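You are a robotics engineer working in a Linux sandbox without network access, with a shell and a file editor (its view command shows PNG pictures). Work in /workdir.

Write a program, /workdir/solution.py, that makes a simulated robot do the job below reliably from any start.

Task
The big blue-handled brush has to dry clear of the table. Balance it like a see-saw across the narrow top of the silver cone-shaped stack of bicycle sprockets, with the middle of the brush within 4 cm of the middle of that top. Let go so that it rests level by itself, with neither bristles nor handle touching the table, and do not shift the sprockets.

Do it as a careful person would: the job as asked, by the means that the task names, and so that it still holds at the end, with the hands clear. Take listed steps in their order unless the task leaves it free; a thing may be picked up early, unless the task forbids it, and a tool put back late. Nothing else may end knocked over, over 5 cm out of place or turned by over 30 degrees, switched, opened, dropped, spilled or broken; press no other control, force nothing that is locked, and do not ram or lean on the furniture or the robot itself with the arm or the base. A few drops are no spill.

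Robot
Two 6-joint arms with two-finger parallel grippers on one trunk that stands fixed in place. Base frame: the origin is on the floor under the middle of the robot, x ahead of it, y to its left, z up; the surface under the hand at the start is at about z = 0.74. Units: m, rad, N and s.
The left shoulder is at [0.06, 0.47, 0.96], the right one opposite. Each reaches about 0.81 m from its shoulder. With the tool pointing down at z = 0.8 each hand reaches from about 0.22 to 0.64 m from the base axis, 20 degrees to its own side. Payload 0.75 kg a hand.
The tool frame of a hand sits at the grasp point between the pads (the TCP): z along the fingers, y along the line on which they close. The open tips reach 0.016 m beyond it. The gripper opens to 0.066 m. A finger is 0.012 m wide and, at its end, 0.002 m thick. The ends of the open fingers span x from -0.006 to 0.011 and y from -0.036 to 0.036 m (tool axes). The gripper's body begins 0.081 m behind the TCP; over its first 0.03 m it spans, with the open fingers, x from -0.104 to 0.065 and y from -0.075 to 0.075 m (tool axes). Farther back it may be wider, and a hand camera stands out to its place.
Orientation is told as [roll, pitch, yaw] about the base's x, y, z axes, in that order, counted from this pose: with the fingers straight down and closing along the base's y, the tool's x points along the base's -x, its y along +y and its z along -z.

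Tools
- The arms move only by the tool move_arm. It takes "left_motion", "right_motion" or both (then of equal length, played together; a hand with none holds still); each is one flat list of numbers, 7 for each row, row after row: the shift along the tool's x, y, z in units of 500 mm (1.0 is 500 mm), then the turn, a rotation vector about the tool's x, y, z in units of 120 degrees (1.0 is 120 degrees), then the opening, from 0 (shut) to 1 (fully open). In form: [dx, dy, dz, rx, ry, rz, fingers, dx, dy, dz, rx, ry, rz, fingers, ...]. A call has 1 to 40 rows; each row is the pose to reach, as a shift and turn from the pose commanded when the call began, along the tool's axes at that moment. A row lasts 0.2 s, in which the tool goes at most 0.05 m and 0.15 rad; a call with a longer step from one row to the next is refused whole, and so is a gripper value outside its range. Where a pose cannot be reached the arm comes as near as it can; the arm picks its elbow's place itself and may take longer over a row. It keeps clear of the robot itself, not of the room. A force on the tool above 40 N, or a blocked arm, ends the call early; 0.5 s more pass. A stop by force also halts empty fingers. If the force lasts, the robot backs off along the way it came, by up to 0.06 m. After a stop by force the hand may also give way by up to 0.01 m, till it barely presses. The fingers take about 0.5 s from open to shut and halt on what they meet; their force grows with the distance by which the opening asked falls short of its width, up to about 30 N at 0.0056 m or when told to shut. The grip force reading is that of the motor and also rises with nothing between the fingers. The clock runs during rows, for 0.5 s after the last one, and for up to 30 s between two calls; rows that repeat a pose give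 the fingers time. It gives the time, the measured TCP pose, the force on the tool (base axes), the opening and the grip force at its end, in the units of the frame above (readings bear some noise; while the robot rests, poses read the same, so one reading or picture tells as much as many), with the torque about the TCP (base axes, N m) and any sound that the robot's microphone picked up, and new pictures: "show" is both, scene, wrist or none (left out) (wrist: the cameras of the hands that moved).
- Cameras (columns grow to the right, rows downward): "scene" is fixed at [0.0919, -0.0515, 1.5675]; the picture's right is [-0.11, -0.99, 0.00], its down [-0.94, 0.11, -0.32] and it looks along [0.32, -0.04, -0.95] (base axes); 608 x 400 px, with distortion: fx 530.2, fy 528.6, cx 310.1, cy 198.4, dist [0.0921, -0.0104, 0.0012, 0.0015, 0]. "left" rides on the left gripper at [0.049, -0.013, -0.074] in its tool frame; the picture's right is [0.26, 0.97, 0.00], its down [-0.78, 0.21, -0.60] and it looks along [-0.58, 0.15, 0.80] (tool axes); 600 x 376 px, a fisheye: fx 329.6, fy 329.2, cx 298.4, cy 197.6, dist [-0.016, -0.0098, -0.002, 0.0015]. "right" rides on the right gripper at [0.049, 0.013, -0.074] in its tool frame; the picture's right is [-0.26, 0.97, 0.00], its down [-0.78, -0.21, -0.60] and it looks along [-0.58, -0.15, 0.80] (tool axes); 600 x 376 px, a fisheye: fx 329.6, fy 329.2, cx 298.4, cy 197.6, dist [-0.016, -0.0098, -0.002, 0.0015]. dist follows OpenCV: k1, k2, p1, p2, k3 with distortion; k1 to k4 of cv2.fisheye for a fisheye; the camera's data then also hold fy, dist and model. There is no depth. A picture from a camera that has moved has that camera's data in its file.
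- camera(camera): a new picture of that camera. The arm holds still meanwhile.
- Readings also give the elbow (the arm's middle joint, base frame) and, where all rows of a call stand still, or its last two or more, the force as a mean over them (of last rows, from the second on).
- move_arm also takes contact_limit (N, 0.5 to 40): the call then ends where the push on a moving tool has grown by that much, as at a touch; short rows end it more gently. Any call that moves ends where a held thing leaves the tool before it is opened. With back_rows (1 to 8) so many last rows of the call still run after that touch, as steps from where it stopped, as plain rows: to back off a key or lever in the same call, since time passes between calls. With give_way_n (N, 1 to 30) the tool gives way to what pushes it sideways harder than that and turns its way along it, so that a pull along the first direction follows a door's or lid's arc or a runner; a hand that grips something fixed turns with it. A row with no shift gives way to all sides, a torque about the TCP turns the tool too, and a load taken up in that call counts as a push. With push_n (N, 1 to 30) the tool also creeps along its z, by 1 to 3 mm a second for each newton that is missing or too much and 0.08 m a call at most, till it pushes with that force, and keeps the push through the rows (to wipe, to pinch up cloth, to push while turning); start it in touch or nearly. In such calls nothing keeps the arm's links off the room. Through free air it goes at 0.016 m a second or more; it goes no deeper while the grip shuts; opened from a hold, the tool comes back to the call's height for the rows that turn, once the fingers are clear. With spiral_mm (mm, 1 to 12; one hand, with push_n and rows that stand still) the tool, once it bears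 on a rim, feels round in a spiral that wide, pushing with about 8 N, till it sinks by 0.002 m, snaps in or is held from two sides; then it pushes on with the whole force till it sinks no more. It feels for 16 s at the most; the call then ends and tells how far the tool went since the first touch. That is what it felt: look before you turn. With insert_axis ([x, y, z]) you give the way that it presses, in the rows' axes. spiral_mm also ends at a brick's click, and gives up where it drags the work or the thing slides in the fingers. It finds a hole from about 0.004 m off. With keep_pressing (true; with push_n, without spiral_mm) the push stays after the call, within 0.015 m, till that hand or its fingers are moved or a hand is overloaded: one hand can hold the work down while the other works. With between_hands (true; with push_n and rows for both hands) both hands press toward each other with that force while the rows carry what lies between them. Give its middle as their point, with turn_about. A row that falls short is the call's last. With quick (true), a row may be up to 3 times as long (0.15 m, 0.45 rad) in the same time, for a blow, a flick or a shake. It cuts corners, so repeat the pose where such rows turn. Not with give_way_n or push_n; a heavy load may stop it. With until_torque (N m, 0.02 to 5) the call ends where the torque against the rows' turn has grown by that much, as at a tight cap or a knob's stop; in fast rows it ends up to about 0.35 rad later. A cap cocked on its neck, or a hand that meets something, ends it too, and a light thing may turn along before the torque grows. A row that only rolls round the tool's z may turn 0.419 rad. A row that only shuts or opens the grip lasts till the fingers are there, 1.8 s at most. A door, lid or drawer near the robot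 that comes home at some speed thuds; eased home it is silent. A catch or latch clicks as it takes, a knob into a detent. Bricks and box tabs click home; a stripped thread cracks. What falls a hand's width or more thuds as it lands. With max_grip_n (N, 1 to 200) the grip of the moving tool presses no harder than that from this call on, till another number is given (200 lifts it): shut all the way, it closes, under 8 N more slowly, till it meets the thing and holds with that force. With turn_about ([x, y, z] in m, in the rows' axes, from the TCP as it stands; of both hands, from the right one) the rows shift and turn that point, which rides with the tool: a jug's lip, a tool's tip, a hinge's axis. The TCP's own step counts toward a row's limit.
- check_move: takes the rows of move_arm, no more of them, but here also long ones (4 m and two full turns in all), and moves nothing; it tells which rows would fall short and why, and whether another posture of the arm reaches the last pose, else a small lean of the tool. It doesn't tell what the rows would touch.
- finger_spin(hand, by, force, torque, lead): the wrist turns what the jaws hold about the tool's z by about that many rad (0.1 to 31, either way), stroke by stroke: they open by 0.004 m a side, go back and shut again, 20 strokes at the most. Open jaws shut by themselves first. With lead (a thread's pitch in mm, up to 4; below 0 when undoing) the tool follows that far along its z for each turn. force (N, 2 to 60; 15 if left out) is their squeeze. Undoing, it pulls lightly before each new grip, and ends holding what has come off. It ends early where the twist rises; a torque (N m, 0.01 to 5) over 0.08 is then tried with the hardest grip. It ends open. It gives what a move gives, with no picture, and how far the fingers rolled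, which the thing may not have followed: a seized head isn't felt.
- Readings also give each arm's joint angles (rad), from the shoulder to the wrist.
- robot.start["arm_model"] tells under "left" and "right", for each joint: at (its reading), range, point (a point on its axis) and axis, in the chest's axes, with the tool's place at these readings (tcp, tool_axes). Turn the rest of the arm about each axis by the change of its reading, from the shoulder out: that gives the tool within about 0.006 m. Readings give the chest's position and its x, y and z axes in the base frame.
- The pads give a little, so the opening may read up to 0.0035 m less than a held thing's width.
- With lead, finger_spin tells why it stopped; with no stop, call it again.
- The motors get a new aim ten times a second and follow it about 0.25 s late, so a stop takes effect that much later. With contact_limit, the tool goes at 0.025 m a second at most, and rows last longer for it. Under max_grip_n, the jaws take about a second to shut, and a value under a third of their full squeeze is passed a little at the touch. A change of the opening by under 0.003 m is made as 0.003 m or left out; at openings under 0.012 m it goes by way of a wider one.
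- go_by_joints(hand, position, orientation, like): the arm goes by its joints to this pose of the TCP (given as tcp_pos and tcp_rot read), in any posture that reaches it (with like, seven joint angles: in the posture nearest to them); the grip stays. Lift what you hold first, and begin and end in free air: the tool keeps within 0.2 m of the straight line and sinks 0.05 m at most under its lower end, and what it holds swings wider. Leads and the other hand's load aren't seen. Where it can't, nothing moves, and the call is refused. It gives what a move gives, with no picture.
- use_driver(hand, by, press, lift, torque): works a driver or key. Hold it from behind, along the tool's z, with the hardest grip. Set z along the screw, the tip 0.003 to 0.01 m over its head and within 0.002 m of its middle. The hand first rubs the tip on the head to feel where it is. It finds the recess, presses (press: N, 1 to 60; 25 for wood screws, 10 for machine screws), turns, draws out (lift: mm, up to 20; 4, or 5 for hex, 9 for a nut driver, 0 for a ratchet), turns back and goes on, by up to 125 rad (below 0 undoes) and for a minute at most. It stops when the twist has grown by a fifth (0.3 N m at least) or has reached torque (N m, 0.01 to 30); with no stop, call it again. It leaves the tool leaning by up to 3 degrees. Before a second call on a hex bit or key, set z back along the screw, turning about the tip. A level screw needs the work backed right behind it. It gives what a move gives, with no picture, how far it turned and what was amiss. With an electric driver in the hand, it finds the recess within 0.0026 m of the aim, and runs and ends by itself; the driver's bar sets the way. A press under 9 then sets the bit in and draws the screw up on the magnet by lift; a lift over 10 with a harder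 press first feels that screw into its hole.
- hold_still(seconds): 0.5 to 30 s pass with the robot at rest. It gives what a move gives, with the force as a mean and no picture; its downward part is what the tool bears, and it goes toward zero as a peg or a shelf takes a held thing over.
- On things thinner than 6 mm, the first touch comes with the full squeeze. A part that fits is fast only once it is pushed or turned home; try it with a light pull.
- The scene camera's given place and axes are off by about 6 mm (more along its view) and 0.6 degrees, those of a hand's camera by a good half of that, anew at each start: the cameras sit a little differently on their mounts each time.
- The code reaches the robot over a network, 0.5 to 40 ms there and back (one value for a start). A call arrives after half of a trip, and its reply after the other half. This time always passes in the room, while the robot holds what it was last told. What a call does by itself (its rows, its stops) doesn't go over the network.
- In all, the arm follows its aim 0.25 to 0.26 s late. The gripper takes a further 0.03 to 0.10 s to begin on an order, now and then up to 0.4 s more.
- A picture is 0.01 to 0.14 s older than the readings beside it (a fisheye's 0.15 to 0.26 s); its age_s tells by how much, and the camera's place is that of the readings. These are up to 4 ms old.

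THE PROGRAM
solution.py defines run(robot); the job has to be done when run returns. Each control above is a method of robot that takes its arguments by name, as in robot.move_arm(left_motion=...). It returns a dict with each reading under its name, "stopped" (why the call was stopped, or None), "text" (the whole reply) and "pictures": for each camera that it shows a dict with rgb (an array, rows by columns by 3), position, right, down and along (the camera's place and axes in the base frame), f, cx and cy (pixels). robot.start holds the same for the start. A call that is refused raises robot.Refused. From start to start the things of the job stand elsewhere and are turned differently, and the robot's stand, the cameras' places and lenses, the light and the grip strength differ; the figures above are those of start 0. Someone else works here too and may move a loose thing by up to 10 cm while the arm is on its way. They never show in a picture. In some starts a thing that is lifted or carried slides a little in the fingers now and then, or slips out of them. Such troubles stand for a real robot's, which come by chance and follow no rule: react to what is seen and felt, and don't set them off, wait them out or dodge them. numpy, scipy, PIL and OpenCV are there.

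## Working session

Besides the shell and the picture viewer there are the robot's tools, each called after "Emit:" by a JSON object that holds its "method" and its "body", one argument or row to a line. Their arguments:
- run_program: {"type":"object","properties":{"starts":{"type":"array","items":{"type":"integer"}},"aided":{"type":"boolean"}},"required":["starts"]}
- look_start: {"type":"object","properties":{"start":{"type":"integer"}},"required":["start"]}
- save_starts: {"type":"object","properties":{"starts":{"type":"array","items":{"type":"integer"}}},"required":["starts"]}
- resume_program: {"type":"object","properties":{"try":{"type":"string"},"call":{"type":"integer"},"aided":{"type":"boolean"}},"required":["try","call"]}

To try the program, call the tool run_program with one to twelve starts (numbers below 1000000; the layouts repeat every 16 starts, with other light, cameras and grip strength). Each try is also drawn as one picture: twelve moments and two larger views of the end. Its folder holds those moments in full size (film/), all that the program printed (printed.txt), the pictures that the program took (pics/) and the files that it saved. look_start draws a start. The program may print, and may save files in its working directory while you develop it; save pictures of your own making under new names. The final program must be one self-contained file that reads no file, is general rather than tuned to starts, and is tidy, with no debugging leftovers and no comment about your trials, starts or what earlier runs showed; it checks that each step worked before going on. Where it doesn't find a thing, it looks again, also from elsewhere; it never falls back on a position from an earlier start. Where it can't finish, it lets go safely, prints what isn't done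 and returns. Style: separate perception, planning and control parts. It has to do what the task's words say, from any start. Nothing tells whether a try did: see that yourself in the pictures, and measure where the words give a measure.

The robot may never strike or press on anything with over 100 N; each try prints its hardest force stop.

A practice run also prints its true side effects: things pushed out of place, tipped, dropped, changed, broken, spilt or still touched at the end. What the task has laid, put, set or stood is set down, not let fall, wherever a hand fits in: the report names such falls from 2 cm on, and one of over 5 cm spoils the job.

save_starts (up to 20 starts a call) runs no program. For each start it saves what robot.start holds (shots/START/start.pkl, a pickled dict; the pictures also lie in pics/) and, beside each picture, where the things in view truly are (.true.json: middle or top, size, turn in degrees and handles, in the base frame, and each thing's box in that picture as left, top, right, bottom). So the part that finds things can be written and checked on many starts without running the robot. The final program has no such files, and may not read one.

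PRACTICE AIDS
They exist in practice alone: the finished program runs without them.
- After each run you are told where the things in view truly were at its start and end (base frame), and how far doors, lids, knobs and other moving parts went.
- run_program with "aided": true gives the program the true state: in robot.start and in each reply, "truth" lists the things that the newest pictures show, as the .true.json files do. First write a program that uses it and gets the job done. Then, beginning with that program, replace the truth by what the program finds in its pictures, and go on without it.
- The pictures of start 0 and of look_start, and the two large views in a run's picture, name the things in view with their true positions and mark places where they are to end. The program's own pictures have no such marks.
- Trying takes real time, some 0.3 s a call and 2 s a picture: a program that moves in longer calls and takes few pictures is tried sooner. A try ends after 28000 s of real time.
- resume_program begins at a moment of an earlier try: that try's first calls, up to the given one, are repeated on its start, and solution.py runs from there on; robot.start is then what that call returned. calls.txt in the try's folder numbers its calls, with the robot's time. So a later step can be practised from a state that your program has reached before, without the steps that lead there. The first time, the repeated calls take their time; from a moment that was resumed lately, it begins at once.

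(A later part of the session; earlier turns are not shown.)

```bash
cd /workdir/dev; cat p1b_find.py
```

```text
def best_fit(fits, least_support, least_count):
    """The pose of the fit that explains its outline best, or None if none is convincing."""
    fits = [fit for fit in fits if fit.support > least_support and fit.count >= least_count]
    return max(fits, key=lambda fit: fit.count * fit.support ** 3).pose if fits else None


def fit_brush(view, guesses, spread):
    """The best fit, turned upper side up. Rolled guesses get more freedom, so they have to explain more."""
    fits = []
    for guess in guesses:
        rolled = abs(guess.roll) > LEVEL_ROLL
        freedom = np.maximum(spread, rolled * np.array([0, 0, 0.005, 0.25, 0.12, 0]))
        fit = fit_outline(view, brush_outline, guess, freedom, (0.016, 0.010, 0.006, 0.004, 0.003))
        upright = fit.pose @ Pose.at(np.zeros(3), roll=np.pi * (fit.pose.rot[2, 2] < 0))
        fits.append(Fit(upright, fit.support, fit.count * (0.8 if rolled else 1.0)))
    return best_fit(fits, 0.6, 35)


def fit_stack(view, guesses, spread, least_support, least_count):
    reaches = (0.014, 0.009, 0.006, 0.004)
    fits = [fit_outline(view, stack_outline, guess, spread, reaches, noise=0.0008) for guess in guesses]
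    return best_fit(fits, least_support, least_count)


def handle_patches(view, z):
    """Middle and direction of each blue patch that could be the handle, if that lies at height z."""
    blue = (view.from_above(view.blue, z) > 0.5).astype(np.uint8)
    _, labels, stats, _ = cv2.connectedComponentsWithStats(blue)
    areas = stats[:, cv2.CC_STAT_AREA] * CELL ** 2
    for label in np.flatnonzero((areas > 0.0006) & (areas < 0.007)):
        points = GRID[labels == label]
        axis = np.linalg.eigh(np.cov(points.T))[1][:, -1]
        yield points.mean(axis=0) + z * UP, np.arctan2(axis[1], axis[0])


def find_brush(view, postures, expected=()):
    """Searches the whole view for the brush in these postures, and at the poses where it is expected."""
    guesses = [Pose.at(middle, yaw, pitch, roll) @ Pose.at([-HANDLE_MIDDLE_X, 0, 0])
               for height, pitch, roll in postures
               for middle, heading in handle_patches(view, TABLE_Z + height)
               for yaw in (heading, heading + np.pi)]
    loose = [0.008, 0.05, 0.08] if view.fisheye else [0.002, 0.01, 0.01]
    return fit_brush(view, [*guesses, *expected], [0.02, 0.02, *loose, 0.2])


def find_stack(view):
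    """Searches the whole view for a steel-coloured disc of the stack's size with table around it."""
    steel = (view.tint > 0.09) * (view.tint < 0.5) * np.clip(0.5 + view.light, 0, 1)
    table = (view.tint < 0.09) * np.clip(2 * view.light, 0, 1)
    seen, steel, table = (view.from_above(image, TABLE_Z + STACK_HEIGHT - STACK_RIM_DEPTH)
                          for image in (view.visible, steel, table))
    radius = np.hypot(*np.mgrid[-40:41, -40:41]) * CELL / STACK_RADIUS
    score = 1.0
    for image, zone in ((steel, radius < 0.95), (table, (radius > 1.05) & (radius < 1.3))):
        cover, share_seen = (cv2.filter2D(layer, -1, zone / zone.sum()) for layer in (image, seen))
        score = score * cover / (share_seen + 0.1)
    peaks = np.argwhere((score == cv2.dilate(score, np.ones((15, 15)))) & (score > 0.1))
    peaks = sorted(map(tuple, peaks), key=lambda peak: -score[peak])[:6]
    loose = [0.006, 0.04, 0.04] if view.fisheye else [0.002, 0.01, 0.01]
    guesses = [Pose.at(GRID[peak] + (TABLE_Z + STACK_HEIGHT) * UP) for peak in peaks]
    return fit_stack(view, guesses, [0.02, 0.02, *loose, 0.001], 0.66, 26)


def find_things(view):
    """The brush and the stack, each None if it is not seen. The brush counts as raised only if it lies over the stack."""
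    lying, propped = find_brush(view, FLAT + ROLLED), find_brush(view, PROPPED)
    if propped or lying:
        view.hide_brush(propped or lying)
    stack = find_stack(view)
    if stack and propped and np.all(np.abs(propped.local(stack.pos)[:2]) < [0.13, 0.05]):
        return propped, stack
    return lying or propped, stack


class HandEye:
    """Makes views of a hand camera's pictures. The fingertips in them tell how the camera truly sits."""

    def __init__(self):
        self.offset, self.count = np.zeros(3), 32

    def view(self, picture, hand, opening):
        view = View(picture)
        if opening > FULL_OPENING - 0.002:
            fit = fit_outline(view, partial(fingertip_outline, opening), hand,
                              [0.003] * 3 + [0.001] * 3, (0.008, 0.008, 0.005, 0.003))
            if fit.count > self.count:
                self.offset, self.count = hand.local(fit.pose.pos), fit.count
        view.camera = view.camera.shifted(-hand.rot @ self.offset)
        for side in (1, -1):
            edge = finger_edge(side, opening)
            view.hide(hand.place(np.vstack([edge, 1.9 * edge[[0, 3]] - 0.9 * edge[[1, 2]]])), 5)
        return view


class Scene:
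    """Where the brush and the stack are, and how much bare table there is round each point."""

    def __init__(self, view, brush, stack):
        self.brush, self.stack = brush, stack
        bare = sample(((view.light > 0.5) & (np.abs(view.tint) < 0.35)).astype(np.float32),
                      view.project(GRID + TABLE_Z * UP)) > 0.5
        x, y, _ = np.moveaxis(brush.local(GRID + brush.pos[2] * UP), -1, 0)
        covered = (np.abs(x) < 0.12) & (np.abs(y) < 0.037)
        bare = bare[tuple(distance_transform_edt(covered, return_indices=True)[1])]
        bare &= np.linalg.norm((GRID - stack.pos)[..., :2], axis=-1) > STACK_RADIUS
        self.bare_distance = distance_transform_edt(bare).astype(np.float32) * CELL

    def room(self, points):
        """The distance from each point to the nearest other thing or to the table's edge."""
        cells = (points - GRID[0, 0])[..., 1::-1] / CELL
        return sample(self.bare_distance, cells.reshape(-1, 2)).reshape(points.shape[:-1])
```

```bash
cd /workdir/dev; cat p2_plan.py
```

```text
# ======================================================================================
# Planning
# ======================================================================================

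STRETCH_RANGE = (0.2, 0.575)  # from shoulder to wrist
MAX_TWIST = np.radians(152)
MAX_PICK_TILT = np.radians(20)
MAX_TILT = np.radians(27)
MAX_PIVOT = np.radians(16)  # of the brush in the fingers, from one look to the next
TIP_DEPTH = 0.006  # of the fingertips under the middle of the brush
CARRY_HEIGHT = 0.06
SECOND_PICK_COST = 1.5
RETRY_COST = 0.2
DEAD_END_COST = 100.0
YAWS = np.radians(np.arange(0, 360, 10))


def bearing(origin, pos):
    return np.arctan2(pos[..., 1] - origin[1], pos[..., 0] - origin[0])


def wrist_twist(shoulder, hand):
    """How far the hand is turned from heading straight away from its shoulder."""
    return wrap(hand.yaw - bearing(shoulder, hand.pos))


def body_gap(hand):
    """How much nearer to the robot's trunk the gripper could come. The trunk recedes toward its top."""
    nearest = np.minimum(hand.place(0.1 * UP)[..., 0], hand.place(WRIST_LENGTH * UP)[..., 0])
    return nearest - np.interp(hand.pos[..., 2], [0.76, 0.85], [0.247, 0.212])


def strain(shoulder, hand):
    """A cost for holding the hand at a pose. It is infinite where the arm cannot work."""
    stretch = np.linalg.norm(hand.place(WRIST_LENGTH * UP) - shoulder, axis=-1)
    twist = np.abs(wrist_twist(shoulder, hand)) / MAX_TWIST
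    gap = body_gap(hand)
    cost = (np.maximum(stretch - 0.46, 0) / 0.1) ** 4 + 0.2 * twist ** 2 + (np.maximum(0.03 - gap, 0) / 0.02) ** 2
    return np.where((stretch > STRETCH_RANGE[0]) & (stretch < STRETCH_RANGE[1]) & (twist < 1) & (gap > 0), cost, np.inf)


def within_reach(shoulder, hand):
    """The pose, shifted and turned back as far as it takes for the arm to hold it."""
    outward = hand.place(WRIST_LENGTH * UP) - shoulder
    hand = hand.shifted(-unit(outward * [1, 1, 0]) * max(np.linalg.norm(outward) - 0.555, 0))
    hand = hand.shifted([max(0.01 - body_gap(hand), 0), 0, 0])
    twist = wrist_twist(shoulder, hand)
    return Pose(hand.pos, turn(UP * (np.clip(twist, -MAX_TWIST, MAX_TWIST) - twist)) @ hand.rot)


def overview_pose(shoulder, point, yaw, wrist_height=0.315):
    """A pose from which the hand's camera sees the point between the fingers."""
    return within_reach(shoulder, Pose.at(point + wrist_height * UP, yaw, -0.26) @ Pose.at(-WRIST_LENGTH * UP))


def close_up_pose(shoulder, hand, stack):
    """A pose near to the given one from which the hand's camera sees the whole stack."""
    return within_reach(shoulder, Pose(stack.pos, hand.rot) @ Pose.at(0.075 * UP))


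def depth(brush):
    """How far the brush reaches down from its middle."""
    return np.abs(brush.rot[..., 2, :]) @ [HEAD_X[-1], HEAD_HALF_WIDTH[-1], BRUSH_HALF_THICKNESS]


def holding(brush, load):
    """The hand's pose that brings its load to this pose, as nearly as the hand may lean."""
    hand = brush @ load.inverse()
    hand = Pose.at(hand.pos, hand.yaw, np.clip(hand.pitch, -MAX_TILT, MAX_TILT), np.clip(hand.roll, -MAX_TILT, MAX_TILT))
    held = hand @ load
    return hand.shifted(brush.pos - held.pos + np.multiply.outer(depth(held) - depth(brush), UP))


def is_level(brush, tolerance):
    return (np.abs(brush.pitch) < tolerance) & (np.abs(brush.roll) < LEVEL_ROLL)


def balanced_pose(stack, yaw):
    return Pose.at(stack.pos, yaw) @ Pose.at([-BALANCE_X, 0, BRUSH_HALF_THICKNESS])


def lead_in(goal, brush):
    """From where the brush comes onto the stack lengthwise. If it slipped while coming sideways, it could roll over."""
    way = goal.local(brush.pos)
    return goal @ Pose.at([np.sign(way[0]) * min(np.hypot(way[0], way[1]), 0.09), 0, 0.025])


def as_found(spot, origin):
    """The spot, at the height at which a hand has found the brush lying, unless that lay on something."""
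    rise = origin.pos[2] - spot.pos[2]
    return spot.shifted(rise * UP) if abs(rise) < 0.015 else spot


def is_centred(brush, stack, slack=0.0):
    """Whether the brush's weight lies well within the stack's top."""
    x, y, _ = brush.local(stack.pos)
    return abs(x - BALANCE_X) < 0.017 + slack and abs(y) < 0.011 + slack


def is_balanced(brush, stack):
    gap = -brush.local(stack.pos)[2] - BRUSH_HALF_THICKNESS
    return is_centred(brush, stack) and is_level(brush, np.radians(11)) and abs(gap) < 0.015


@dataclass(frozen=True)
class Grasp:
    """A hold across the brush at x. The hand heads for the bristles (way 1) or the handle (way -1)."""
    x: float
    opening: float
    cost: float
    way: int
    tilt: float
    lean: float

    def hand(self, brush):
        tilt = np.clip(self.tilt + self.way * brush.pitch, -MAX_PICK_TILT, MAX_PICK_TILT)
        tips = Pose.at(brush.place([self.x, 0, 0]) - TIP_DEPTH * UP, brush.yaw + np.arccos(self.way), tilt, self.lean)
        return tips @ Pose.at(TIP_LENGTH * UP)

    def load(self, brush):
        """The brush's pose in the hand's frame."""
        return self.hand(brush).inverse() @ brush


def grasps_at(x, opening, cost, tilts=(0.0, 0.26, -0.26), leans=(0.0,)):
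    return [Grasp(x, opening, cost + 0.5 * (way < 0) + 0.6 * abs(tilt), way, tilt, lean)
            for way, tilt, lean in product((1, -1), tilts, leans)]


# The ferrule's flat sides, close to the centre of mass, give the best hold. The handle needs less room,
# and it is narrow enough to be taken with the hand leaning sideways, away from the robot's trunk.
FERRULE_GRASPS = grasps_at(0.027, FULL_OPENING, 0.0)
GRASPS = (FERRULE_GRASPS + grasps_at(0.027, FULL_OPENING, 1.0, tilts=(0.55, -0.55))
          + grasps_at(-0.033, 0.045, 2.5) + grasps_at(-0.033, 0.036, 6.0, leans=(0.24, -0.24))
          + grasps_at(-0.07, 0.05, 4.0) + grasps_at(-0.07, 0.043, 7.0, leans=(0.24, -0.24)))


def finger_cost(scene, grasp, hand):
    """A cost for the open fingertips being near other things. It is infinite where they would meet the stack."""
    cost = 0.0
    for side in (1, -1):
        tip = hand.place([0, side * (grasp.opening / 2 + 0.003), -TIP_LENGTH])
        offset = tip - scene.stack.pos
        cone_radius = np.interp(-offset[..., 2], [0, STACK_RIM_DEPTH - 0.002], [TOP_RADIUS + 0.004, STACK_RADIUS])
        gap = np.maximum(np.linalg.norm(offset[..., :2], axis=-1) - cone_radius, offset[..., 2] + 0.012)
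        cost = cost + np.where(gap > -0.002, (np.maximum(0.016 - gap, 0) / 0.006) ** 2, np.inf)
        cost = cost + 60 * np.maximum(0.015 - scene.room(tip), 0)
    return cost


def pick_cost(scene, shoulder, grasp, brush):
    hand = grasp.hand(brush)
    return grasp.cost + strain(shoulder, hand) + finger_cost(scene, grasp, hand)


@dataclass
class Placing:
    """Where the brush is to be put, and what that costs together with all that has to follow."""
    brush: Pose
    on_stack: bool
    cost: float


def plan_balancing(scene, shoulder, load, yaws=YAWS):
    """The best heading for balancing the brush: easy for the arm, along its way there, both ends over bare table."""
    brushes = balanced_pose(scene.stack, yaws)
    hands = holding(brushes, load)
    cost = np.where(is_level(hands @ load, 0.08) & (abs(load.roll) < LEVEL_ROLL), strain(shoulder, hands), np.inf)
    cost = cost + 0.5 * np.sin(yaws - bearing(scene.brush.pos, scene.stack.pos)) ** 2
    for end in (-0.1, 0.1):
        cost = cost + 10 * np.maximum(0.04 - scene.room(brushes.place([end, 0, 0])), 0)
    return Placing(brushes[cost.argmin()], True, cost.min())


class Planner:
    """Chooses the grasp and the placing. If no hand reaches both things, the brush changes hands on the table."""

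    def __init__(self, scene, shoulders):
        self.scene, self.shoulders = scene, shoulders
        x, y, yaw = (grid.ravel() for grid in np.meshgrid(np.arange(0.2, 0.5, 0.015), np.arange(-0.3, 0.3, 0.025), YAWS))
        self.spots = Pose.at(np.c_[x, y, np.full(len(x), TABLE_Z + BRUSH_HALF_THICKNESS)], yaw)
        margin = np.min([scene.room(self.spots.place([along, 0, 0])) - (0.03 if along > -0.02 else 0.015)
                         for along in np.linspace(-0.1, 0.09, 9)], axis=0)
        onward = np.full(len(x), DEAD_END_COST)
        for shoulder, grasp in product(shoulders, FERRULE_GRASPS):
            balancing = plan_balancing(scene, shoulder, grasp.load(self.spots[0]))
            onward = np.minimum(onward, pick_cost(scene, shoulder, grasp, self.spots) + balancing.cost)
        crowding = np.where(margin > 0.005, (np.maximum(0.04 - margin, 0) / 0.025) ** 2, np.inf)
        cramping = (np.maximum(0.33 - x, 0) / 0.045) ** 2
        self.spot_costs = SECOND_PICK_COST + crowding + cramping + onward

    def laying(self, shoulder, load):
        """The best spot on the table for the brush that a hand holds."""
        cost = self.spot_costs + strain(shoulder, holding(self.spots, load))
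        return Placing(self.spots[cost.argmin()], False, cost.min())

    def placing(self, shoulder, load):
        options = self.laying(shoulder, load), plan_balancing(self.scene, shoulder, load)
        return min(options, key=lambda option: option.cost)

    def picking(self, attempts):
        """The hand's index and the grasp that get the job done at the least cost, or None. Repeats cost extra."""
        brush, costs = self.scene.brush, {None: DEAD_END_COST}
        for (index, shoulder), grasp in product(enumerate(self.shoulders), GRASPS):
            cost = pick_cost(self.scene, shoulder, grasp, brush) + RETRY_COST * attempts[index][grasp] ** 2
            if cost < min(costs.values()):
                costs[index, grasp] = cost + self.placing(shoulder, grasp.load(brush)).cost
        return min(costs, key=costs.get)
```

```bash
cd /workdir/dev; cat p3_move.py
```

```text
# ======================================================================================
# Control
# ======================================================================================

class Setback(Exception):
    """A step did not work out, so the job has to look again and plan anew."""


class Kinematics:
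    """One arm's six moving joints, after the model that the robot gives at the start."""
    JOINTS = [0, 1, 3, 4, 5, 6]

    def __init__(self, start, side):
        model, chest = start["arm_model"][side], np.array(start["chest position"])
        self.rest_angles = np.array(model["at"])[self.JOINTS]
        self.points = chest + np.array(model["point"])[self.JOINTS]
        self.axes = unit(np.array(model["axis"])[self.JOINTS])
        tool_axes = Rotation.from_matrix(np.array(model["tool_axes"]).T).as_matrix()
        self.rest_pose = Pose(chest + model["tcp"], tool_axes @ HAND_TO_TOOL)
        self.shoulder = self.points[1]

    def forward(self, angles):
        """The hand's pose and its Jacobian."""
        link, points, axes = Pose(np.zeros(3), np.eye(3)), [], []
        for point, axis, angle in zip(self.points, self.axes, angles - self.rest_angles):
            points.append(link.place(point))
            axes.append(link.rot @ axis)
            swing = turn(axis * angle)
            link = link @ Pose(point - swing @ point, swing)
        hand = link @ self.rest_pose
        return hand, np.hstack([np.cross(axes, hand.pos - points), axes]).T

    def inverse(self, pose, angles):
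        for _ in range(30):
            hand, jacobian = self.forward(angles)
            error = np.r_[pose.pos - hand.pos, turn_vector(pose.rot @ hand.rot.T)]
            if np.abs(error).max() < 1e-5:
                break
            step = np.linalg.solve(jacobian.T @ jacobian + 1e-5 * np.eye(6), jacobian.T @ error)
            angles = angles + step * min(1.0, 0.3 / np.abs(step).max())
        return angles

    def friction(self, angles):
        """Per joint: the lead that its aim needs to bear the arm's weight, and the further lead that makes it slip."""
        lever = np.linalg.norm((self.forward(angles)[0].place(0.1 * UP) - self.shoulder)[:2])
        sag = [0.0, 0.12 - 3.1 * lever, -0.4, 0.0, 0.0, 0.0]
        slip = [0.15, 0.32 + 1.62 * lever, 0.32, 0.14, 0.22, 0.18]
        return np.radians(sag), np.radians(slip)


class Arm:
    """Moves one hand along straight lines, leading each joint by what its sag and friction take."""
    ROW_SHIFT, ROW_TURN, ROWS_PER_CALL = 0.045, 0.14, 20

    def __init__(self, robot, side):
        self.robot, self.side = robot, side
        self.readings = robot.start
        self.model = Kinematics(robot.start, side)
        self.shoulder = self.model.shoulder
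        self.aim = self.angles + self.model.friction(self.angles)[0]
        self.opening = 1.0

    @property
    def angles(self):
        return np.array(self.readings[f"{self.side}_joint angles"])[Kinematics.JOINTS]

    @property
    def pose(self):
        rot = Rotation.from_euler("xyz", self.readings[f"{self.side}_tcp_rot"]).as_matrix()
        return Pose(np.array(self.readings[f"{self.side}_tcp_pos"]), rot)

    @property
    def width(self):
        return self.readings[f"{self.side}_gripper_width"]

    @property
    def is_pressing(self):
        """Whether the hand is pushed up harder than the joints' friction can account for."""
        return self.readings[f"{self.side}_force"][2] > 15

    def move(self, target, stride=0.025):
        """One pass to the target, at stride metres a row."""
        first = angles = self.angles
        model_error = self.pose.inverse() @ self.model.forward(first)[0]
        sag, slip = self.model.friction(first)
        lean, aims = np.clip((self.aim - first - sag) / slip, -1, 1), []
        for pose in self._line(target, stride):
            previous, angles = angles, self.model.inverse(pose @ model_error, angles)
            lean = np.clip(lean + (angles - previous) / np.radians(0.08), -1, 1)
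            sag, slip = self.model.friction(angles)
            aims.append(angles + sag + slip * lean)

        self._follow([self.model.forward(aim)[0] for aim in (self.aim, *aims)])
        sag, slip = self.model.friction(self.angles)
        neutral, slipped = self.angles + sag, np.abs(self.angles - first) > np.radians(0.4)
        self.aim = np.where(slipped, neutral + slip * lean, np.clip(aims[-1], neutral - slip, neutral + slip))
        if np.linalg.norm(self.pose.pos - target.pos) > 0.03:
            raise Setback(f"the {self.side} arm cannot get to where it was sent")

    def reach(self, target, stride=0.025, tolerance=0.0025):
        """Moves to the target and corrects what is left, unless the hand has come down on something."""
        for _ in range(3):
            self.move(target, stride)
            if np.linalg.norm(self.pose.pos - target.pos) < tolerance or self.is_pressing:
                return

    def grip(self, width):
        self.opening = min(width / FULL_OPENING, 1.0)
        self._send([[0.0] * 6] * 4)

    def picture(self):
        """A picture from the hand's camera, taken when the arm has come to rest."""
        self._send([[0.0] * 6], show="wrist")
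        return self.readings["pictures"][self.side]

    def _line(self, target, stride):
        """Poses along the way. The hand turns the way round that keeps the wrist within its range."""
        start = self.pose
        twist = wrist_twist(self.shoulder, target) - wrist_twist(self.shoulder, start)
        tilt = turn_vector((turn(UP * (target.yaw - start.yaw)) @ start.rot).T @ target.rot)
        count = max(np.linalg.norm(target.pos - start.pos) / stride, (abs(twist) + np.linalg.norm(tilt)) / 0.12)
        for share in np.linspace(0, 1, int(count) + 2)[1:]:
            pos = start.pos + share * (target.pos - start.pos)
            swing = bearing(self.shoulder, pos) - bearing(self.shoulder, start.pos)
            yield Pose(pos, turn(UP * (swing + share * twist)) @ start.rot @ turn(share * tilt))

    def _follow(self, aims):
        poses = aims[:1]
        for before, after in zip(aims, aims[1:]):
            shift, twist = after.pos - before.pos, turn_vector(before.rot.T @ after.rot)
            count = int(max(np.linalg.norm(shift) / self.ROW_SHIFT, np.linalg.norm(twist) / self.ROW_TURN)) + 1
            poses += [Pose(before.pos + share * shift, before.rot @ turn(share * twist))
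                      for share in np.linspace(0, 1, count + 1)[1:]]
        for index in range(0, len(poses) - 1, self.ROWS_PER_CALL):
            steps = [poses[index].inverse() @ pose for pose in poses[index + 1:index + 1 + self.ROWS_PER_CALL]]
            self._send([[*HAND_TO_TOOL @ step.pos / 0.5, *HAND_TO_TOOL @ turn_vector(step.rot) / np.radians(120)]
                        for step in steps])
            if "out of reach" in self.readings["text"]:
                return

    def _send(self, rows, **options):
        options[f"{self.side}_motion"] = [float(value) for row in rows for value in (*row, self.opening)]
        try:
            self.readings = self.robot.move_arm(**options)
        except self.robot.Refused as refusal:
            raise Setback(f"a move of the {self.side} arm was refused ({refusal})") from refusal
        if self.readings["stopped"]:
            self.aim = self.angles + self.model.friction(self.angles)[0]
            raise Setback(f"the {self.side} arm stopped ({self.readings['stopped']})")
```

```bash
cd /workdir/dev; cat p4_job.py
```

```text
class Hand:
    """An arm with its camera: looks, picks the brush and puts it down, each under the camera's guidance."""
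    CLEAR_Z = TABLE_Z + 0.1

    def __init__(self, robot, side):
        self.arm, self.eye = Arm(robot, side), HandEye()
        self.shoulder = self.arm.shoulder
        self.load = None  # the held brush's pose in the hand's frame
        self.berth = None  # the hand's pose at which the held brush can be let go safely
        self.opening = FULL_OPENING
        self.attempts = Counter()  # how often each grasp was chosen

    def look(self):
        picture = self.arm.picture()
        return self.eye.view(picture, self.arm.pose, self.arm.width)

    def travel(self, target):
        """Rises clear of the things on the table and goes to the target, or to that height over it."""
        start = self._raised(self.arm.pose)
        if start.pos[2] > self.arm.pose.pos[2] + 0.008:
            self.arm.move(start, stride=0.012)
        if not self.load and self.arm.opening < 1:
            self.arm.grip(FULL_OPENING)
        self.arm.move(self._raised(target), stride=0.02 if self.load else 0.035)

    def step_aside(self):
        """Puts down what is still between the fingers and gets out of the scene camera's view."""
        if self.load:
            self.arm.grip(0)
            if self.arm.width > LEAST_WIDTH:
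                self._put_down()
            self.load = None
        aside = Pose.at([0.33, 0.47 * np.sign(self.shoulder[1]), TABLE_Z + 0.19])
        if np.linalg.norm(aside.pos - self.arm.pose.pos) > 0.02:
            self.travel(aside)

    def inspect(self, brush, yaw):
        """Looks closely at where the brush should be. Gives the brush and, if it is in view, the stack."""
        self.travel(overview_pose(self.shoulder, brush.pos, yaw))
        view = self.look()
        seen = find_brush(view, FLAT + PROPPED + ROLLED, [brush])
        if not seen or np.linalg.norm((seen.pos - brush.pos)[:2]) > 0.04 or abs(wrap(seen.yaw - brush.yaw)) > 0.25:
            raise Setback("the brush is not where it was")
        view.hide_brush(seen)
        return seen, find_stack(view)

    def locate_stack(self, stack, hand):
        """Measures the stack with the arm posed much as it will be for setting the brush on it. None if it is hidden."""
        self.travel(close_up_pose(self.shoulder, hand, stack))
        seen = find_stack(self.look())
        if seen and np.linalg.norm(seen.pos - stack.pos) > 0.04:
            raise Setback("the stack is not where it was")
        return seen

    def pick(self, grasp, brush):
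        """Grips the brush and lifts it. Gives the pose in which it lay."""
        self.opening = grasp.opening
        self.travel(within_reach(self.shoulder, grasp.hand(brush)))
        if grasp.opening < FULL_OPENING:
            self.arm.grip(grasp.opening)
        brush = self._line_up(grasp, brush, 0.028, [0.008, 0.003, 0.008])
        brush = self._line_up(grasp, brush, 0.0, [0.006, 0.005, 0.003])
        self.load, self.berth = self.arm.pose.inverse() @ brush, self.arm.pose
        self.arm.grip(0)
        self._check_load()
        self.travel(self.arm.pose)
        self._check_load()
        return brush

    def balance(self, yaw, stack):
        """Sets the held brush down across the stack's top. Gives the pose in which it was let go."""
        start = lead_in(balanced_pose(stack, yaw), self.arm.pose @ self.load)
        self.travel(within_reach(self.shoulder, holding(start, self.load)))
        origin, confirmed = self.berth, False
        for gap in (0.02, 0.006, 0.006, 0.006):
            self.berth = holding(balanced_pose(stack, yaw), self.load)
            self.arm.reach(self.berth.shifted(gap * UP), stride=0.015)
            seen = fit_stack(self._check_load(), [stack], [0.004, 0.004, 0.003, 0.02, 0.02, 0.001], 0.5, 9)
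            stack, confirmed = seen or stack, confirmed or bool(seen)
            goal = balanced_pose(stack, yaw)
            error = goal.local((self.arm.pose @ self.load).pos)
            if confirmed and gap < 0.01 and np.all(np.abs(error[:2]) < [0.005, 0.004]):
                self.berth = holding(goal, self.load)
                self._put_down()
                return goal
        self.berth = origin
        raise Setback("the brush does not line up with the stack")

    def lay(self, spot):
        """Lays the held brush on the table."""
        origin, target = self.berth, holding(spot, self.load)
        self.travel(target)
        self.berth = target
        stack = find_stack(self._check_load())
        if stack and np.all(np.abs(spot.local(stack.pos)[:2]) < STACK_RADIUS + np.array([0.1, 0.02])):
            self.berth = origin
            raise Setback("the stack stands where the brush was to be laid")
        self.berth = holding(spot, self.load)
        self._put_down()

    def _raised(self, pose):
        if not self.load:
            return pose.shifted(max(self.CLEAR_Z - pose.pos[2], 0) * UP)
        brush = pose @ self.load
        return pose.shifted(max(TABLE_Z + CARRY_HEIGHT + depth(brush) - brush.pos[2], 0) * UP)

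    def _line_up(self, grasp, brush, height, tolerance):
        """Brings the fingers to this height over their grasp, till the camera shows them there."""
        for _ in range(4):
            self.arm.reach(grasp.hand(brush).shifted(height * UP), stride=0.012)
            brush = fit_brush(self.look(), [brush], [0.008, 0.008, 0.006, 0.03, 0.04, 0.06])
            if not brush:
                raise Setback("the brush has moved")
            error = grasp.hand(brush).shifted(height * UP).local(self.arm.pose.pos)
            if np.all(np.abs(error) < np.add(tolerance, 0.003 * self.arm.is_pressing * UP)):
                return brush
            if self.arm.is_pressing:
                break
        raise Setback("the fingers do not line up with the brush")

    def _check_load(self):
        """Measures anew how the brush sits in the fingers. Gives the view with the brush masked."""
        view, hand = self.look(), self.arm.pose
        slid = [Pose.at([shift, 0, 0], 0, pitch) @ self.load for shift, pitch in product((0, -0.02, 0.02), (0, -0.25, 0.25))]
        rolled = [self.load @ Pose.at(np.zeros(3), roll=roll) for roll in (0.8, -0.8, np.pi / 2)]
        brush = fit_brush(view, [hand @ load for load in slid + rolled], [0.01, 0.004, 0.004, 0.05, 0.08, 0.06])
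        if self.arm.width < LEAST_WIDTH or not brush or abs(brush.pitch - (hand @ self.load).pitch) > MAX_PIVOT:
            raise Setback("the brush does not sit firmly in the fingers")
        self.load = hand.inverse() @ brush
        view.hide_brush(brush)
        return view

    def _put_down(self):
        """Lowers the brush till it bears lightly at its berth, opens the fingers and draws them back."""
        offset = self.arm.pose.pos - self.berth.pos
        if np.linalg.norm(offset[:2]) > 0.015:
            self.travel(self.berth)
        if np.linalg.norm(offset) > 0.015:
            self.arm.reach(self.berth.shifted(0.01 * UP), stride=0.012)
        try:
            for gap in (0.002, -0.003):
                if not self.arm.is_pressing:
                    self.arm.move(self.berth.shifted(gap * UP), stride=0.004)
        finally:
            self.load = None
            self.arm.grip(max(self.opening, self.arm.width + 0.02))
        self.arm.move(self.arm.pose @ Pose.at(0.035 * UP), stride=0.008)


# ======================================================================================
# The job
# ======================================================================================

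ROUNDS = 16
LOOKOUTS = [(0.36, 0.2), (0.36, 0.08), (0.36, 0.32), (0.3, -0.02), (0.48, 0.16)]  # x, and y toward the hand's own side


def search(hands, brush, stack):
    """Looks over the table with the hands' cameras for what the scene camera has missed."""
    for hand in hands:
        for x, y in LOOKOUTS:
            if brush and stack:
                break
            point = np.array([x, y * np.sign(hand.shoulder[1]), TABLE_Z])
            hand.travel(overview_pose(hand.shoulder, point, 0.0, wrist_height=0.42))
            seen_brush, seen_stack = find_things(hand.look())
            brush, stack = brush or seen_brush, stack or seen_stack
        hand.step_aside()
    if not (brush and stack):
        raise Setback("the stack is not to be seen" if brush else "the brush is not to be seen")
    return brush, stack


def survey(robot, hands):
    for hand in hands:
        hand.step_aside()
    view = View(robot.camera(camera="scene")["pictures"]["scene"])
    return Scene(view, *search(hands, *find_things(view)))


def advance(hands, scene):
    """Takes the brush one placing further. Tells whether a hand's camera then shows it balanced."""
    planner = Planner(scene, [hand.shoulder for hand in hands])
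    picking = planner.picking([hand.attempts for hand in hands])
    if not picking:
        raise Setback("no hand can take the brush to the stack")
    hand, grasp = hands[picking[0]], picking[1]
    hand.attempts[grasp] += 1
    brush, stack = hand.inspect(scene.brush, grasp.hand(scene.brush).yaw)
    if stack and is_balanced(brush, stack):
        return True

    load = grasp.load(scene.brush)
    placing = planner.placing(hand.shoulder, load)
    stack = placing.on_stack and hand.locate_stack(scene.stack, holding(placing.brush, load))
    origin = hand.pick(grasp, brush)

    placing = plan_balancing(scene, hand.shoulder, hand.load, placing.brush.yaw + np.radians([0, -10, 10]))
    if stack and np.isfinite(placing.cost):
        brush, stack = hand.inspect(hand.balance(placing.brush.yaw, stack), hand.arm.pose.yaw)
        return bool(stack) and is_balanced(brush, stack)
    placing = planner.laying(hand.shoulder, hand.load)
    if not np.isfinite(placing.cost):
        raise Setback("there is no place for the brush")
    hand.lay(as_found(placing.brush, origin))
    return False


def give_up(hands):
    print("Not done: the brush is not balanced on the sprocket stack.")
    for hand in hands:
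        try:
            hand.step_aside()
        except Setback as setback:
            print(f"Could not clear the hand away: {setback}.")


def run(robot):
    hands = [Hand(robot, "left"), Hand(robot, "right")]
    balanced = False
    for _ in range(ROUNDS):
        try:
            scene = survey(robot, hands)
            if balanced and is_centred(scene.brush, scene.stack, slack=0.01):
                print("Done: the brush rests level on the sprocket stack.")
                return
            balanced = False
            balanced = advance(hands, scene)
        except Setback as setback:
            print(f"Looking again: {setback}.")
    give_up(hands)
```

```bash
cd /workdir/dev; cat t2.py; cat proxy.py; cat drop2.py; cat rep.py; cat build.sh; timeout 500 python3 t2.py | tail -50
```

```text
from data import *; from dbg import *; import time
S=load(); np.set_printoptions(precision=3,suppress=True,linewidth=200); ims=[]
SH=[np.array([0.06,0.47,0.96]),np.array([0.06,-0.47,0.96])]
def rep(tag,p,T):
    v=S.View(p); b,s=S.find_things(v); sc=S.Scene(v,b,s); t0=time.time(); P=S.Planner(sc,SH); pk=P.picking([S.Counter()]*2) if b else None
    im=cv2.cvtColor(np.clip(sc.bare_distance*3000+60*(sc.bare_distance>0),0,255).astype(np.uint8),cv2.COLOR_GRAY2BGR)
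    def line(b,col):
        q=((b.place(np.array([[-.11,0,0],[.11,0,0]]))-S.GRID[0,0])[:,1::-1]/S.CELL).astype(int); cv2.arrowedLine(im,tuple(map(int,q[0])),tuple(map(int,q[1])),col,3)
    if pk:
        i,g=pk; pl=P.placing(SH[i],g.load(b)); line(b,(255,0,0)); line(pl.brush,(0,255,0) if pl.on_stack else (0,0,255))
        print(tag,'LR'[i],g.x,g.way,g.tilt,round(float(S.pick_cost(sc,SH[i],g,b)),2),pl.on_stack,round(pl.cost,2),pl.brush.pos[:2],round(np.degrees(pl.brush.yaw)),round(time.time()-t0,2))
    else: print(tag,None)
    ims.append(im[::-1,::-1].copy())
for r in sorted(glob.glob('/workdir/runs/00[67]_*')):
    for j,n,c,p,l,T in pictures(r.split('/')[-1]):
        if j>0 and c=='scene': rep(r[-7:],p,T)
for i,d,T in starts([1,3,4,5,6,7,8,10,12,13,14,9]): rep(i,d['pictures']['scene'],T)
mosaic(ims,3,'/workdir/pics/m.png',0.8)


# ---------------- development only ----------------
import pickle as _pickle, sys as _sys
class _Proxy:
    def __init__(s,r): s.r=r; s.start=r.start; s.Refused=r.Refused; s.log=[('start',{},r.start)]
    def __getattr__(s,n):
        def f(**k):
            fr=_sys._getframe(1); names=[]
            while fr and fr.f_code.co_name!='run': names.append(fr.f_code.co_name); fr=fr.f_back
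            r=getattr(s.r,n)(**k); s.log.append((n+':'+'/'.join(x for x in names[::-1] if x not in('_send','_follow')),k,r)); return r
        return f
_run=run; _best=best_fit; _move=Arm.move; _pick=Hand.pick
def _note(n,**k): PROXY.log.append(('note:'+n,k,{}))
def best_fit(fits,*a):
    p=_best(fits,*a); f=next((f for f in fits if f.pose is p),None) or max(fits,key=lambda f:f.count,default=None)
    _note(_sys._getframe(1).f_code.co_name,by=_sys._getframe(2).f_code.co_name,ok=p is not None,fit=f and (f.pose.pos,f.pose.rot,float(f.support),f.count)); return p
def _mv(s,t,stride=0.025):
    _note('target',side=s.side,pos=t.pos,rot=t.rot); return _move(s,t,stride)
def _pk(s,g,b):
    _note('grasp',side=s.arm.side,g=(g.x,g.way,g.tilt,g.lean),offset=s.eye.offset,support=s.eye.count); return _pick(s,g,b)
Arm.move=_mv; Hand.pick=_pk
def run(robot):
    global PROXY
    robot.start.setdefault('arm_model',{'left': {'at': [0.83549, 0.62919, 0.0, 1.03707, 0.00157, 1.48859, 0.83252], 'range': [[-3.05433, 3.05433], [-1.81514, 1.22173], [0.0, 0.0], [0.03491, 3.10669], [-3.05433, 3.05433], [-1.8326, 2.19911], [-3.05433, 3.05433]], 'point': [[0.06, 0.47, -0.048], [0.06, 0.47, 0.0], [0.06, 0.47, 0.0], [0.2107, 0.3034, 0.2075], [0.3443, 0.1557, 0.1885], [0.4111, 0.0819, 0.179], [0.41, 0.0828, 0.0742]], 'axis': [[0.0, 0.0, -1.0], [0.7416, 0.6708, 0.0], [0.0, 0.0, 0.0], [0.7416, 0.6708, 0.0], [-0.6678, 0.7382, 0.0952], [0.7415, 0.6709, -0.0016], [0.01, -0.0087, 0.9999]], 'slides': [False, False, False, False, False, False, False], 'tcp': [0.4091, 0.0836, -0.0208], 'tool_axes': [[-1.0, 0.002, 0.0092], [0.0021, 1.0, 0.0087], [-0.0092, 0.0087, -0.9999]]}, 'right': {'at': [0.72047, 0.19268, 0.0, 1.58581, -0.00087, 1.37288, 0.71803], 'range': [[-3.05433, 3.05433], [-1.81514, 1.22173], [0.0, 0.0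], [0.03491, 3.10669], [-3.05433, 3.05433], [-1.8326, 2.19911], [-3.05433, 3.05433]], 'point': [[0.06, -0.47, -0.048], [0.06, -0.47, 0.0], [0.06, -0.47, 0.0], [0.1471, -0.3935, 0.283], [0.2942, -0.2644, 0.2418], [0.3677, -0.1999, 0.2212], [0.367, -0.2006, 0.1164]], 'axis': [[0.0, 0.0, 1.0], [-0.6598, 0.7515, 0.0], [0.0, 0.0, 0.0], [-0.6598, 0.7515, 0.0], [0.7353, 0.6456, -0.2062], [-0.6599, 0.7514, -0.0008], [-0.0068, -0.0071, -1.0]], 'slides': [False, False, False, False, False, False, False], 'tcp': [0.3664, -0.2013, 0.0214], 'tool_axes': [[-1.0, -0.0018, 0.006], [-0.0018, 1.0, -0.007], [-0.006, -0.0071, -1.0]]}})
    PROXY=_Proxy(robot)
    try: _run(PROXY)
    finally: _pickle.dump(PROXY.log,open('log.pkl','wb'))

_balance=Hand.balance; DROPS=list(range(12)); ROUNDS=34; RETRY_COST=0.02
def _bal(s,yaw,stack):
    if not DROPS: return _balance(s,yaw,stack)
    i=DROPS.pop(); rng=np.random.default_rng(int(PROXY.start['pictures']['scene']['rgb'].sum())+i)
    stack=s._find_stack(holding(balanced_pose(stack,yaw),s.load),stack)
    hand=holding(balanced_pose(stack,yaw),s.load); L=Pose.at([0,0,0],hand.yaw)
    off=[-rng.uniform(0.02,0.14),rng.normal()*0.004,0.022] if i%2 else [rng.uniform(0,0.02),rng.choice([-1,1])*rng.uniform(0.015,0.065),0.022]
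    s.arm.reach(within_reach(s.shoulder,hand.shifted(L.place(off))),stride=0.012)
    _note('drop',kind='axial' if i%2 else 'lateral',off=off,way=np.cos(s.load.yaw),x=s.load.inverse().pos[0])
    s.load=None; s.arm.grip(s.arm.width+0.005); s.arm.grip(FULL_OPENING); raise Setback('t')
Hand.balance=_bal
_print=print
def print(*a):
    if a[0]!='Looking again: t.': _print(a[0][:70])
import sys,pickle; from dbg import *; from data import *
S=load(); np.set_printoptions(precision=1,suppress=True,linewidth=220)
def rep(run,level=1,pics=False):
    L=pickle.load(open(f'/workdir/runs/{run}/log.pkl','rb')); T={}; ims=[]; tgt=None; im=None; last=L[0][2]; side='right'; off={'left':np.zeros(3),'right':np.zeros(3)}; print('==',run)
    eyes={s:S.HandEye() for s in off}; cam=None; call=0
    for j,(n,k,r) in enumerate(L):
        if not n.startswith('note') and j: call+=1
        if 'left_tcp_pos' in r: last=r
        for t in r.get('truth') or []: T[t['name']]=t
        if n=='note:target': tgt=k; side=k['side']
        if n=='note:grasp': print(' GRASP',k['side'],k['g'],k['offset']*1000,round(k['support'],2))
        if r.get('stopped'): print(call,'STOP',n,r['stopped'])
        if n.startswith('move_arm') and level>1 and not r.get('pictures'):
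            print(call,' ',n[9:],r['t'],(np.array(r[side+'_tcp_pos'])-tgt['pos'])*1000,'z',r[side+'_tcp_pos'][2],'F',r[side+'_force'],'w',r[side+'_gripper_width'])
        for c,p in (r.get('pictures') or {}).items():
            if j==0: continue
            cam=c; tag=n.split(':')[1].replace('/look/picture','').replace('advance/',''); first=True
            if pics:
                v=S.View(p) if c=='scene' else eyes[c].view(p,tool(S,last,c),last[c+'_gripper_width'])
                im=cv2.cvtColor(p['rgb'],cv2.COLOR_RGB2BGR).copy(); ims.append(im); cv2.putText(im,f'{call} {tag}',(5,20),0,0.6,(0,255,255),2)
        if n in('note:fit_brush','note:fit_stack'):
            s=f"{call:3d} {tag[:22]:22s} {n[9:]} "+('ok ' if k['ok'] else 'NO ')
            if k['fit']:
                P=S.Pose(*k['fit'][:2]); s+=f"{k['fit'][2]:.2f} {int(k['fit'][3]):3d} "
                if pics: draw(S,im,v,S.brush_outline if 'brush' in n else S.stack_outline,P,(0,255,0) if k['ok'] else (0,0,255))
                if 'brush' in n:
                    B=P; s+=f"p {np.degrees(P.pitch):.0f} r {np.degrees(P.roll):.0f} "
                    if cam!='scene': s+=f"hand@{P.local(tool(S,last,cam).place(-S.TIP_LENGTH*S.UP))*1000} "
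                    if T: tb=true_brush(S,T); s+=f"err {(P.pos-tb.pos)*1000} true z {tb.pos[2]} p {np.degrees(tb.pitch):.0f} t {T['degreasing brush']['tilt']}"
                else:
                    s+=f"rel {B.local(P.pos)*1000} z {P.pos[2]:.3f} "
                    if T: s+=f"true {true_brush(S,T).local(true_stack(S,T).pos)*1000}"
            if level: print(s)
    if pics:
        for i in range(0,len(ims),12): mosaic(ims[i:i+12],3,f'/workdir/pics/r{i//12}.png',0.9)
if __name__=='__main__':
    for r in sys.argv[2:]: rep(r,int(sys.argv[1][0]),'p' in sys.argv[1])
cd /workdir/dev; cat p0_head.py p1_see.py p1b_find.py p2_plan.py p3_move.py p4_job.py $@ > ../solution.py; python3 -c "import sys; sys.path.insert(0,'..'); sys.dont_write_bytecode=True; import solution"
start11 R 0.027 1 -0.26 0.27 True 0.31 [0.376 0.02 ] -90 0.46
start11 R 0.027 -1 0.26 0.77 True 0.54 [0.379 0.019] -120 0.46
start15 R 0.027 1 0.26 0.26 True 0.12 [ 0.373 -0.031] 80 0.43
start15 R 0.027 1 0.0 1.86 True 0.6 [ 0.369 -0.02 ] -50 0.48
start17 R 0.027 1 -0.26 0.19 True 1.58 [0.378 0.078] -90 0.56
start20 R 0.027 1 0.0 0.05 False 2.28 [0.32 0.  ] -80 0.62
start21 R 0.027 1 0.0 0.0 False 2.03 [0.335 0.025] -40 0.49
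start22 L 0.027 1 0.0 1.88 True 0.24 [0.408 0.192] 50 0.58
start23 R 0.027 1 0.0 0.06 False 2.19 [0.32 0.  ] -60 0.6
start24 R 0.027 -1 0.26 0.72 True 1.46 [0.317 0.119] -110 0.63
1 R 0.027 -1 0.26 0.78 True 0.95 [0.383 0.073] -120 0.6
3 R 0.027 1 0.0 0.03 False 2.45 [0.32 0.  ] -70 0.64Traceback (most recent call last):
  File "/workdir/dev/t2.py", line 17, in <module>
    for i,d,T in starts([1,3,4,5,6,7,8,10,12,13,14,9]): rep(i,d['pictures']['scene'],T)
                                                        ~~~^^^^^^^^^^^^^^^^^^^^^^^^^^^^
  File "/workdir/dev/t2.py", line 5, in rep
    v=S.View(p); b,s=S.find_things(v); sc=S.Scene(v,b,s); t0=time.time(); P=S.Planner(sc,SH); pk=P.picking([S.Counter()]*2) if b else None
                                          ~~~~~~~^^^^^^^
  File "sol", line 431, in __init__
AttributeError: 'NoneType' object has no attribute 'local'
```

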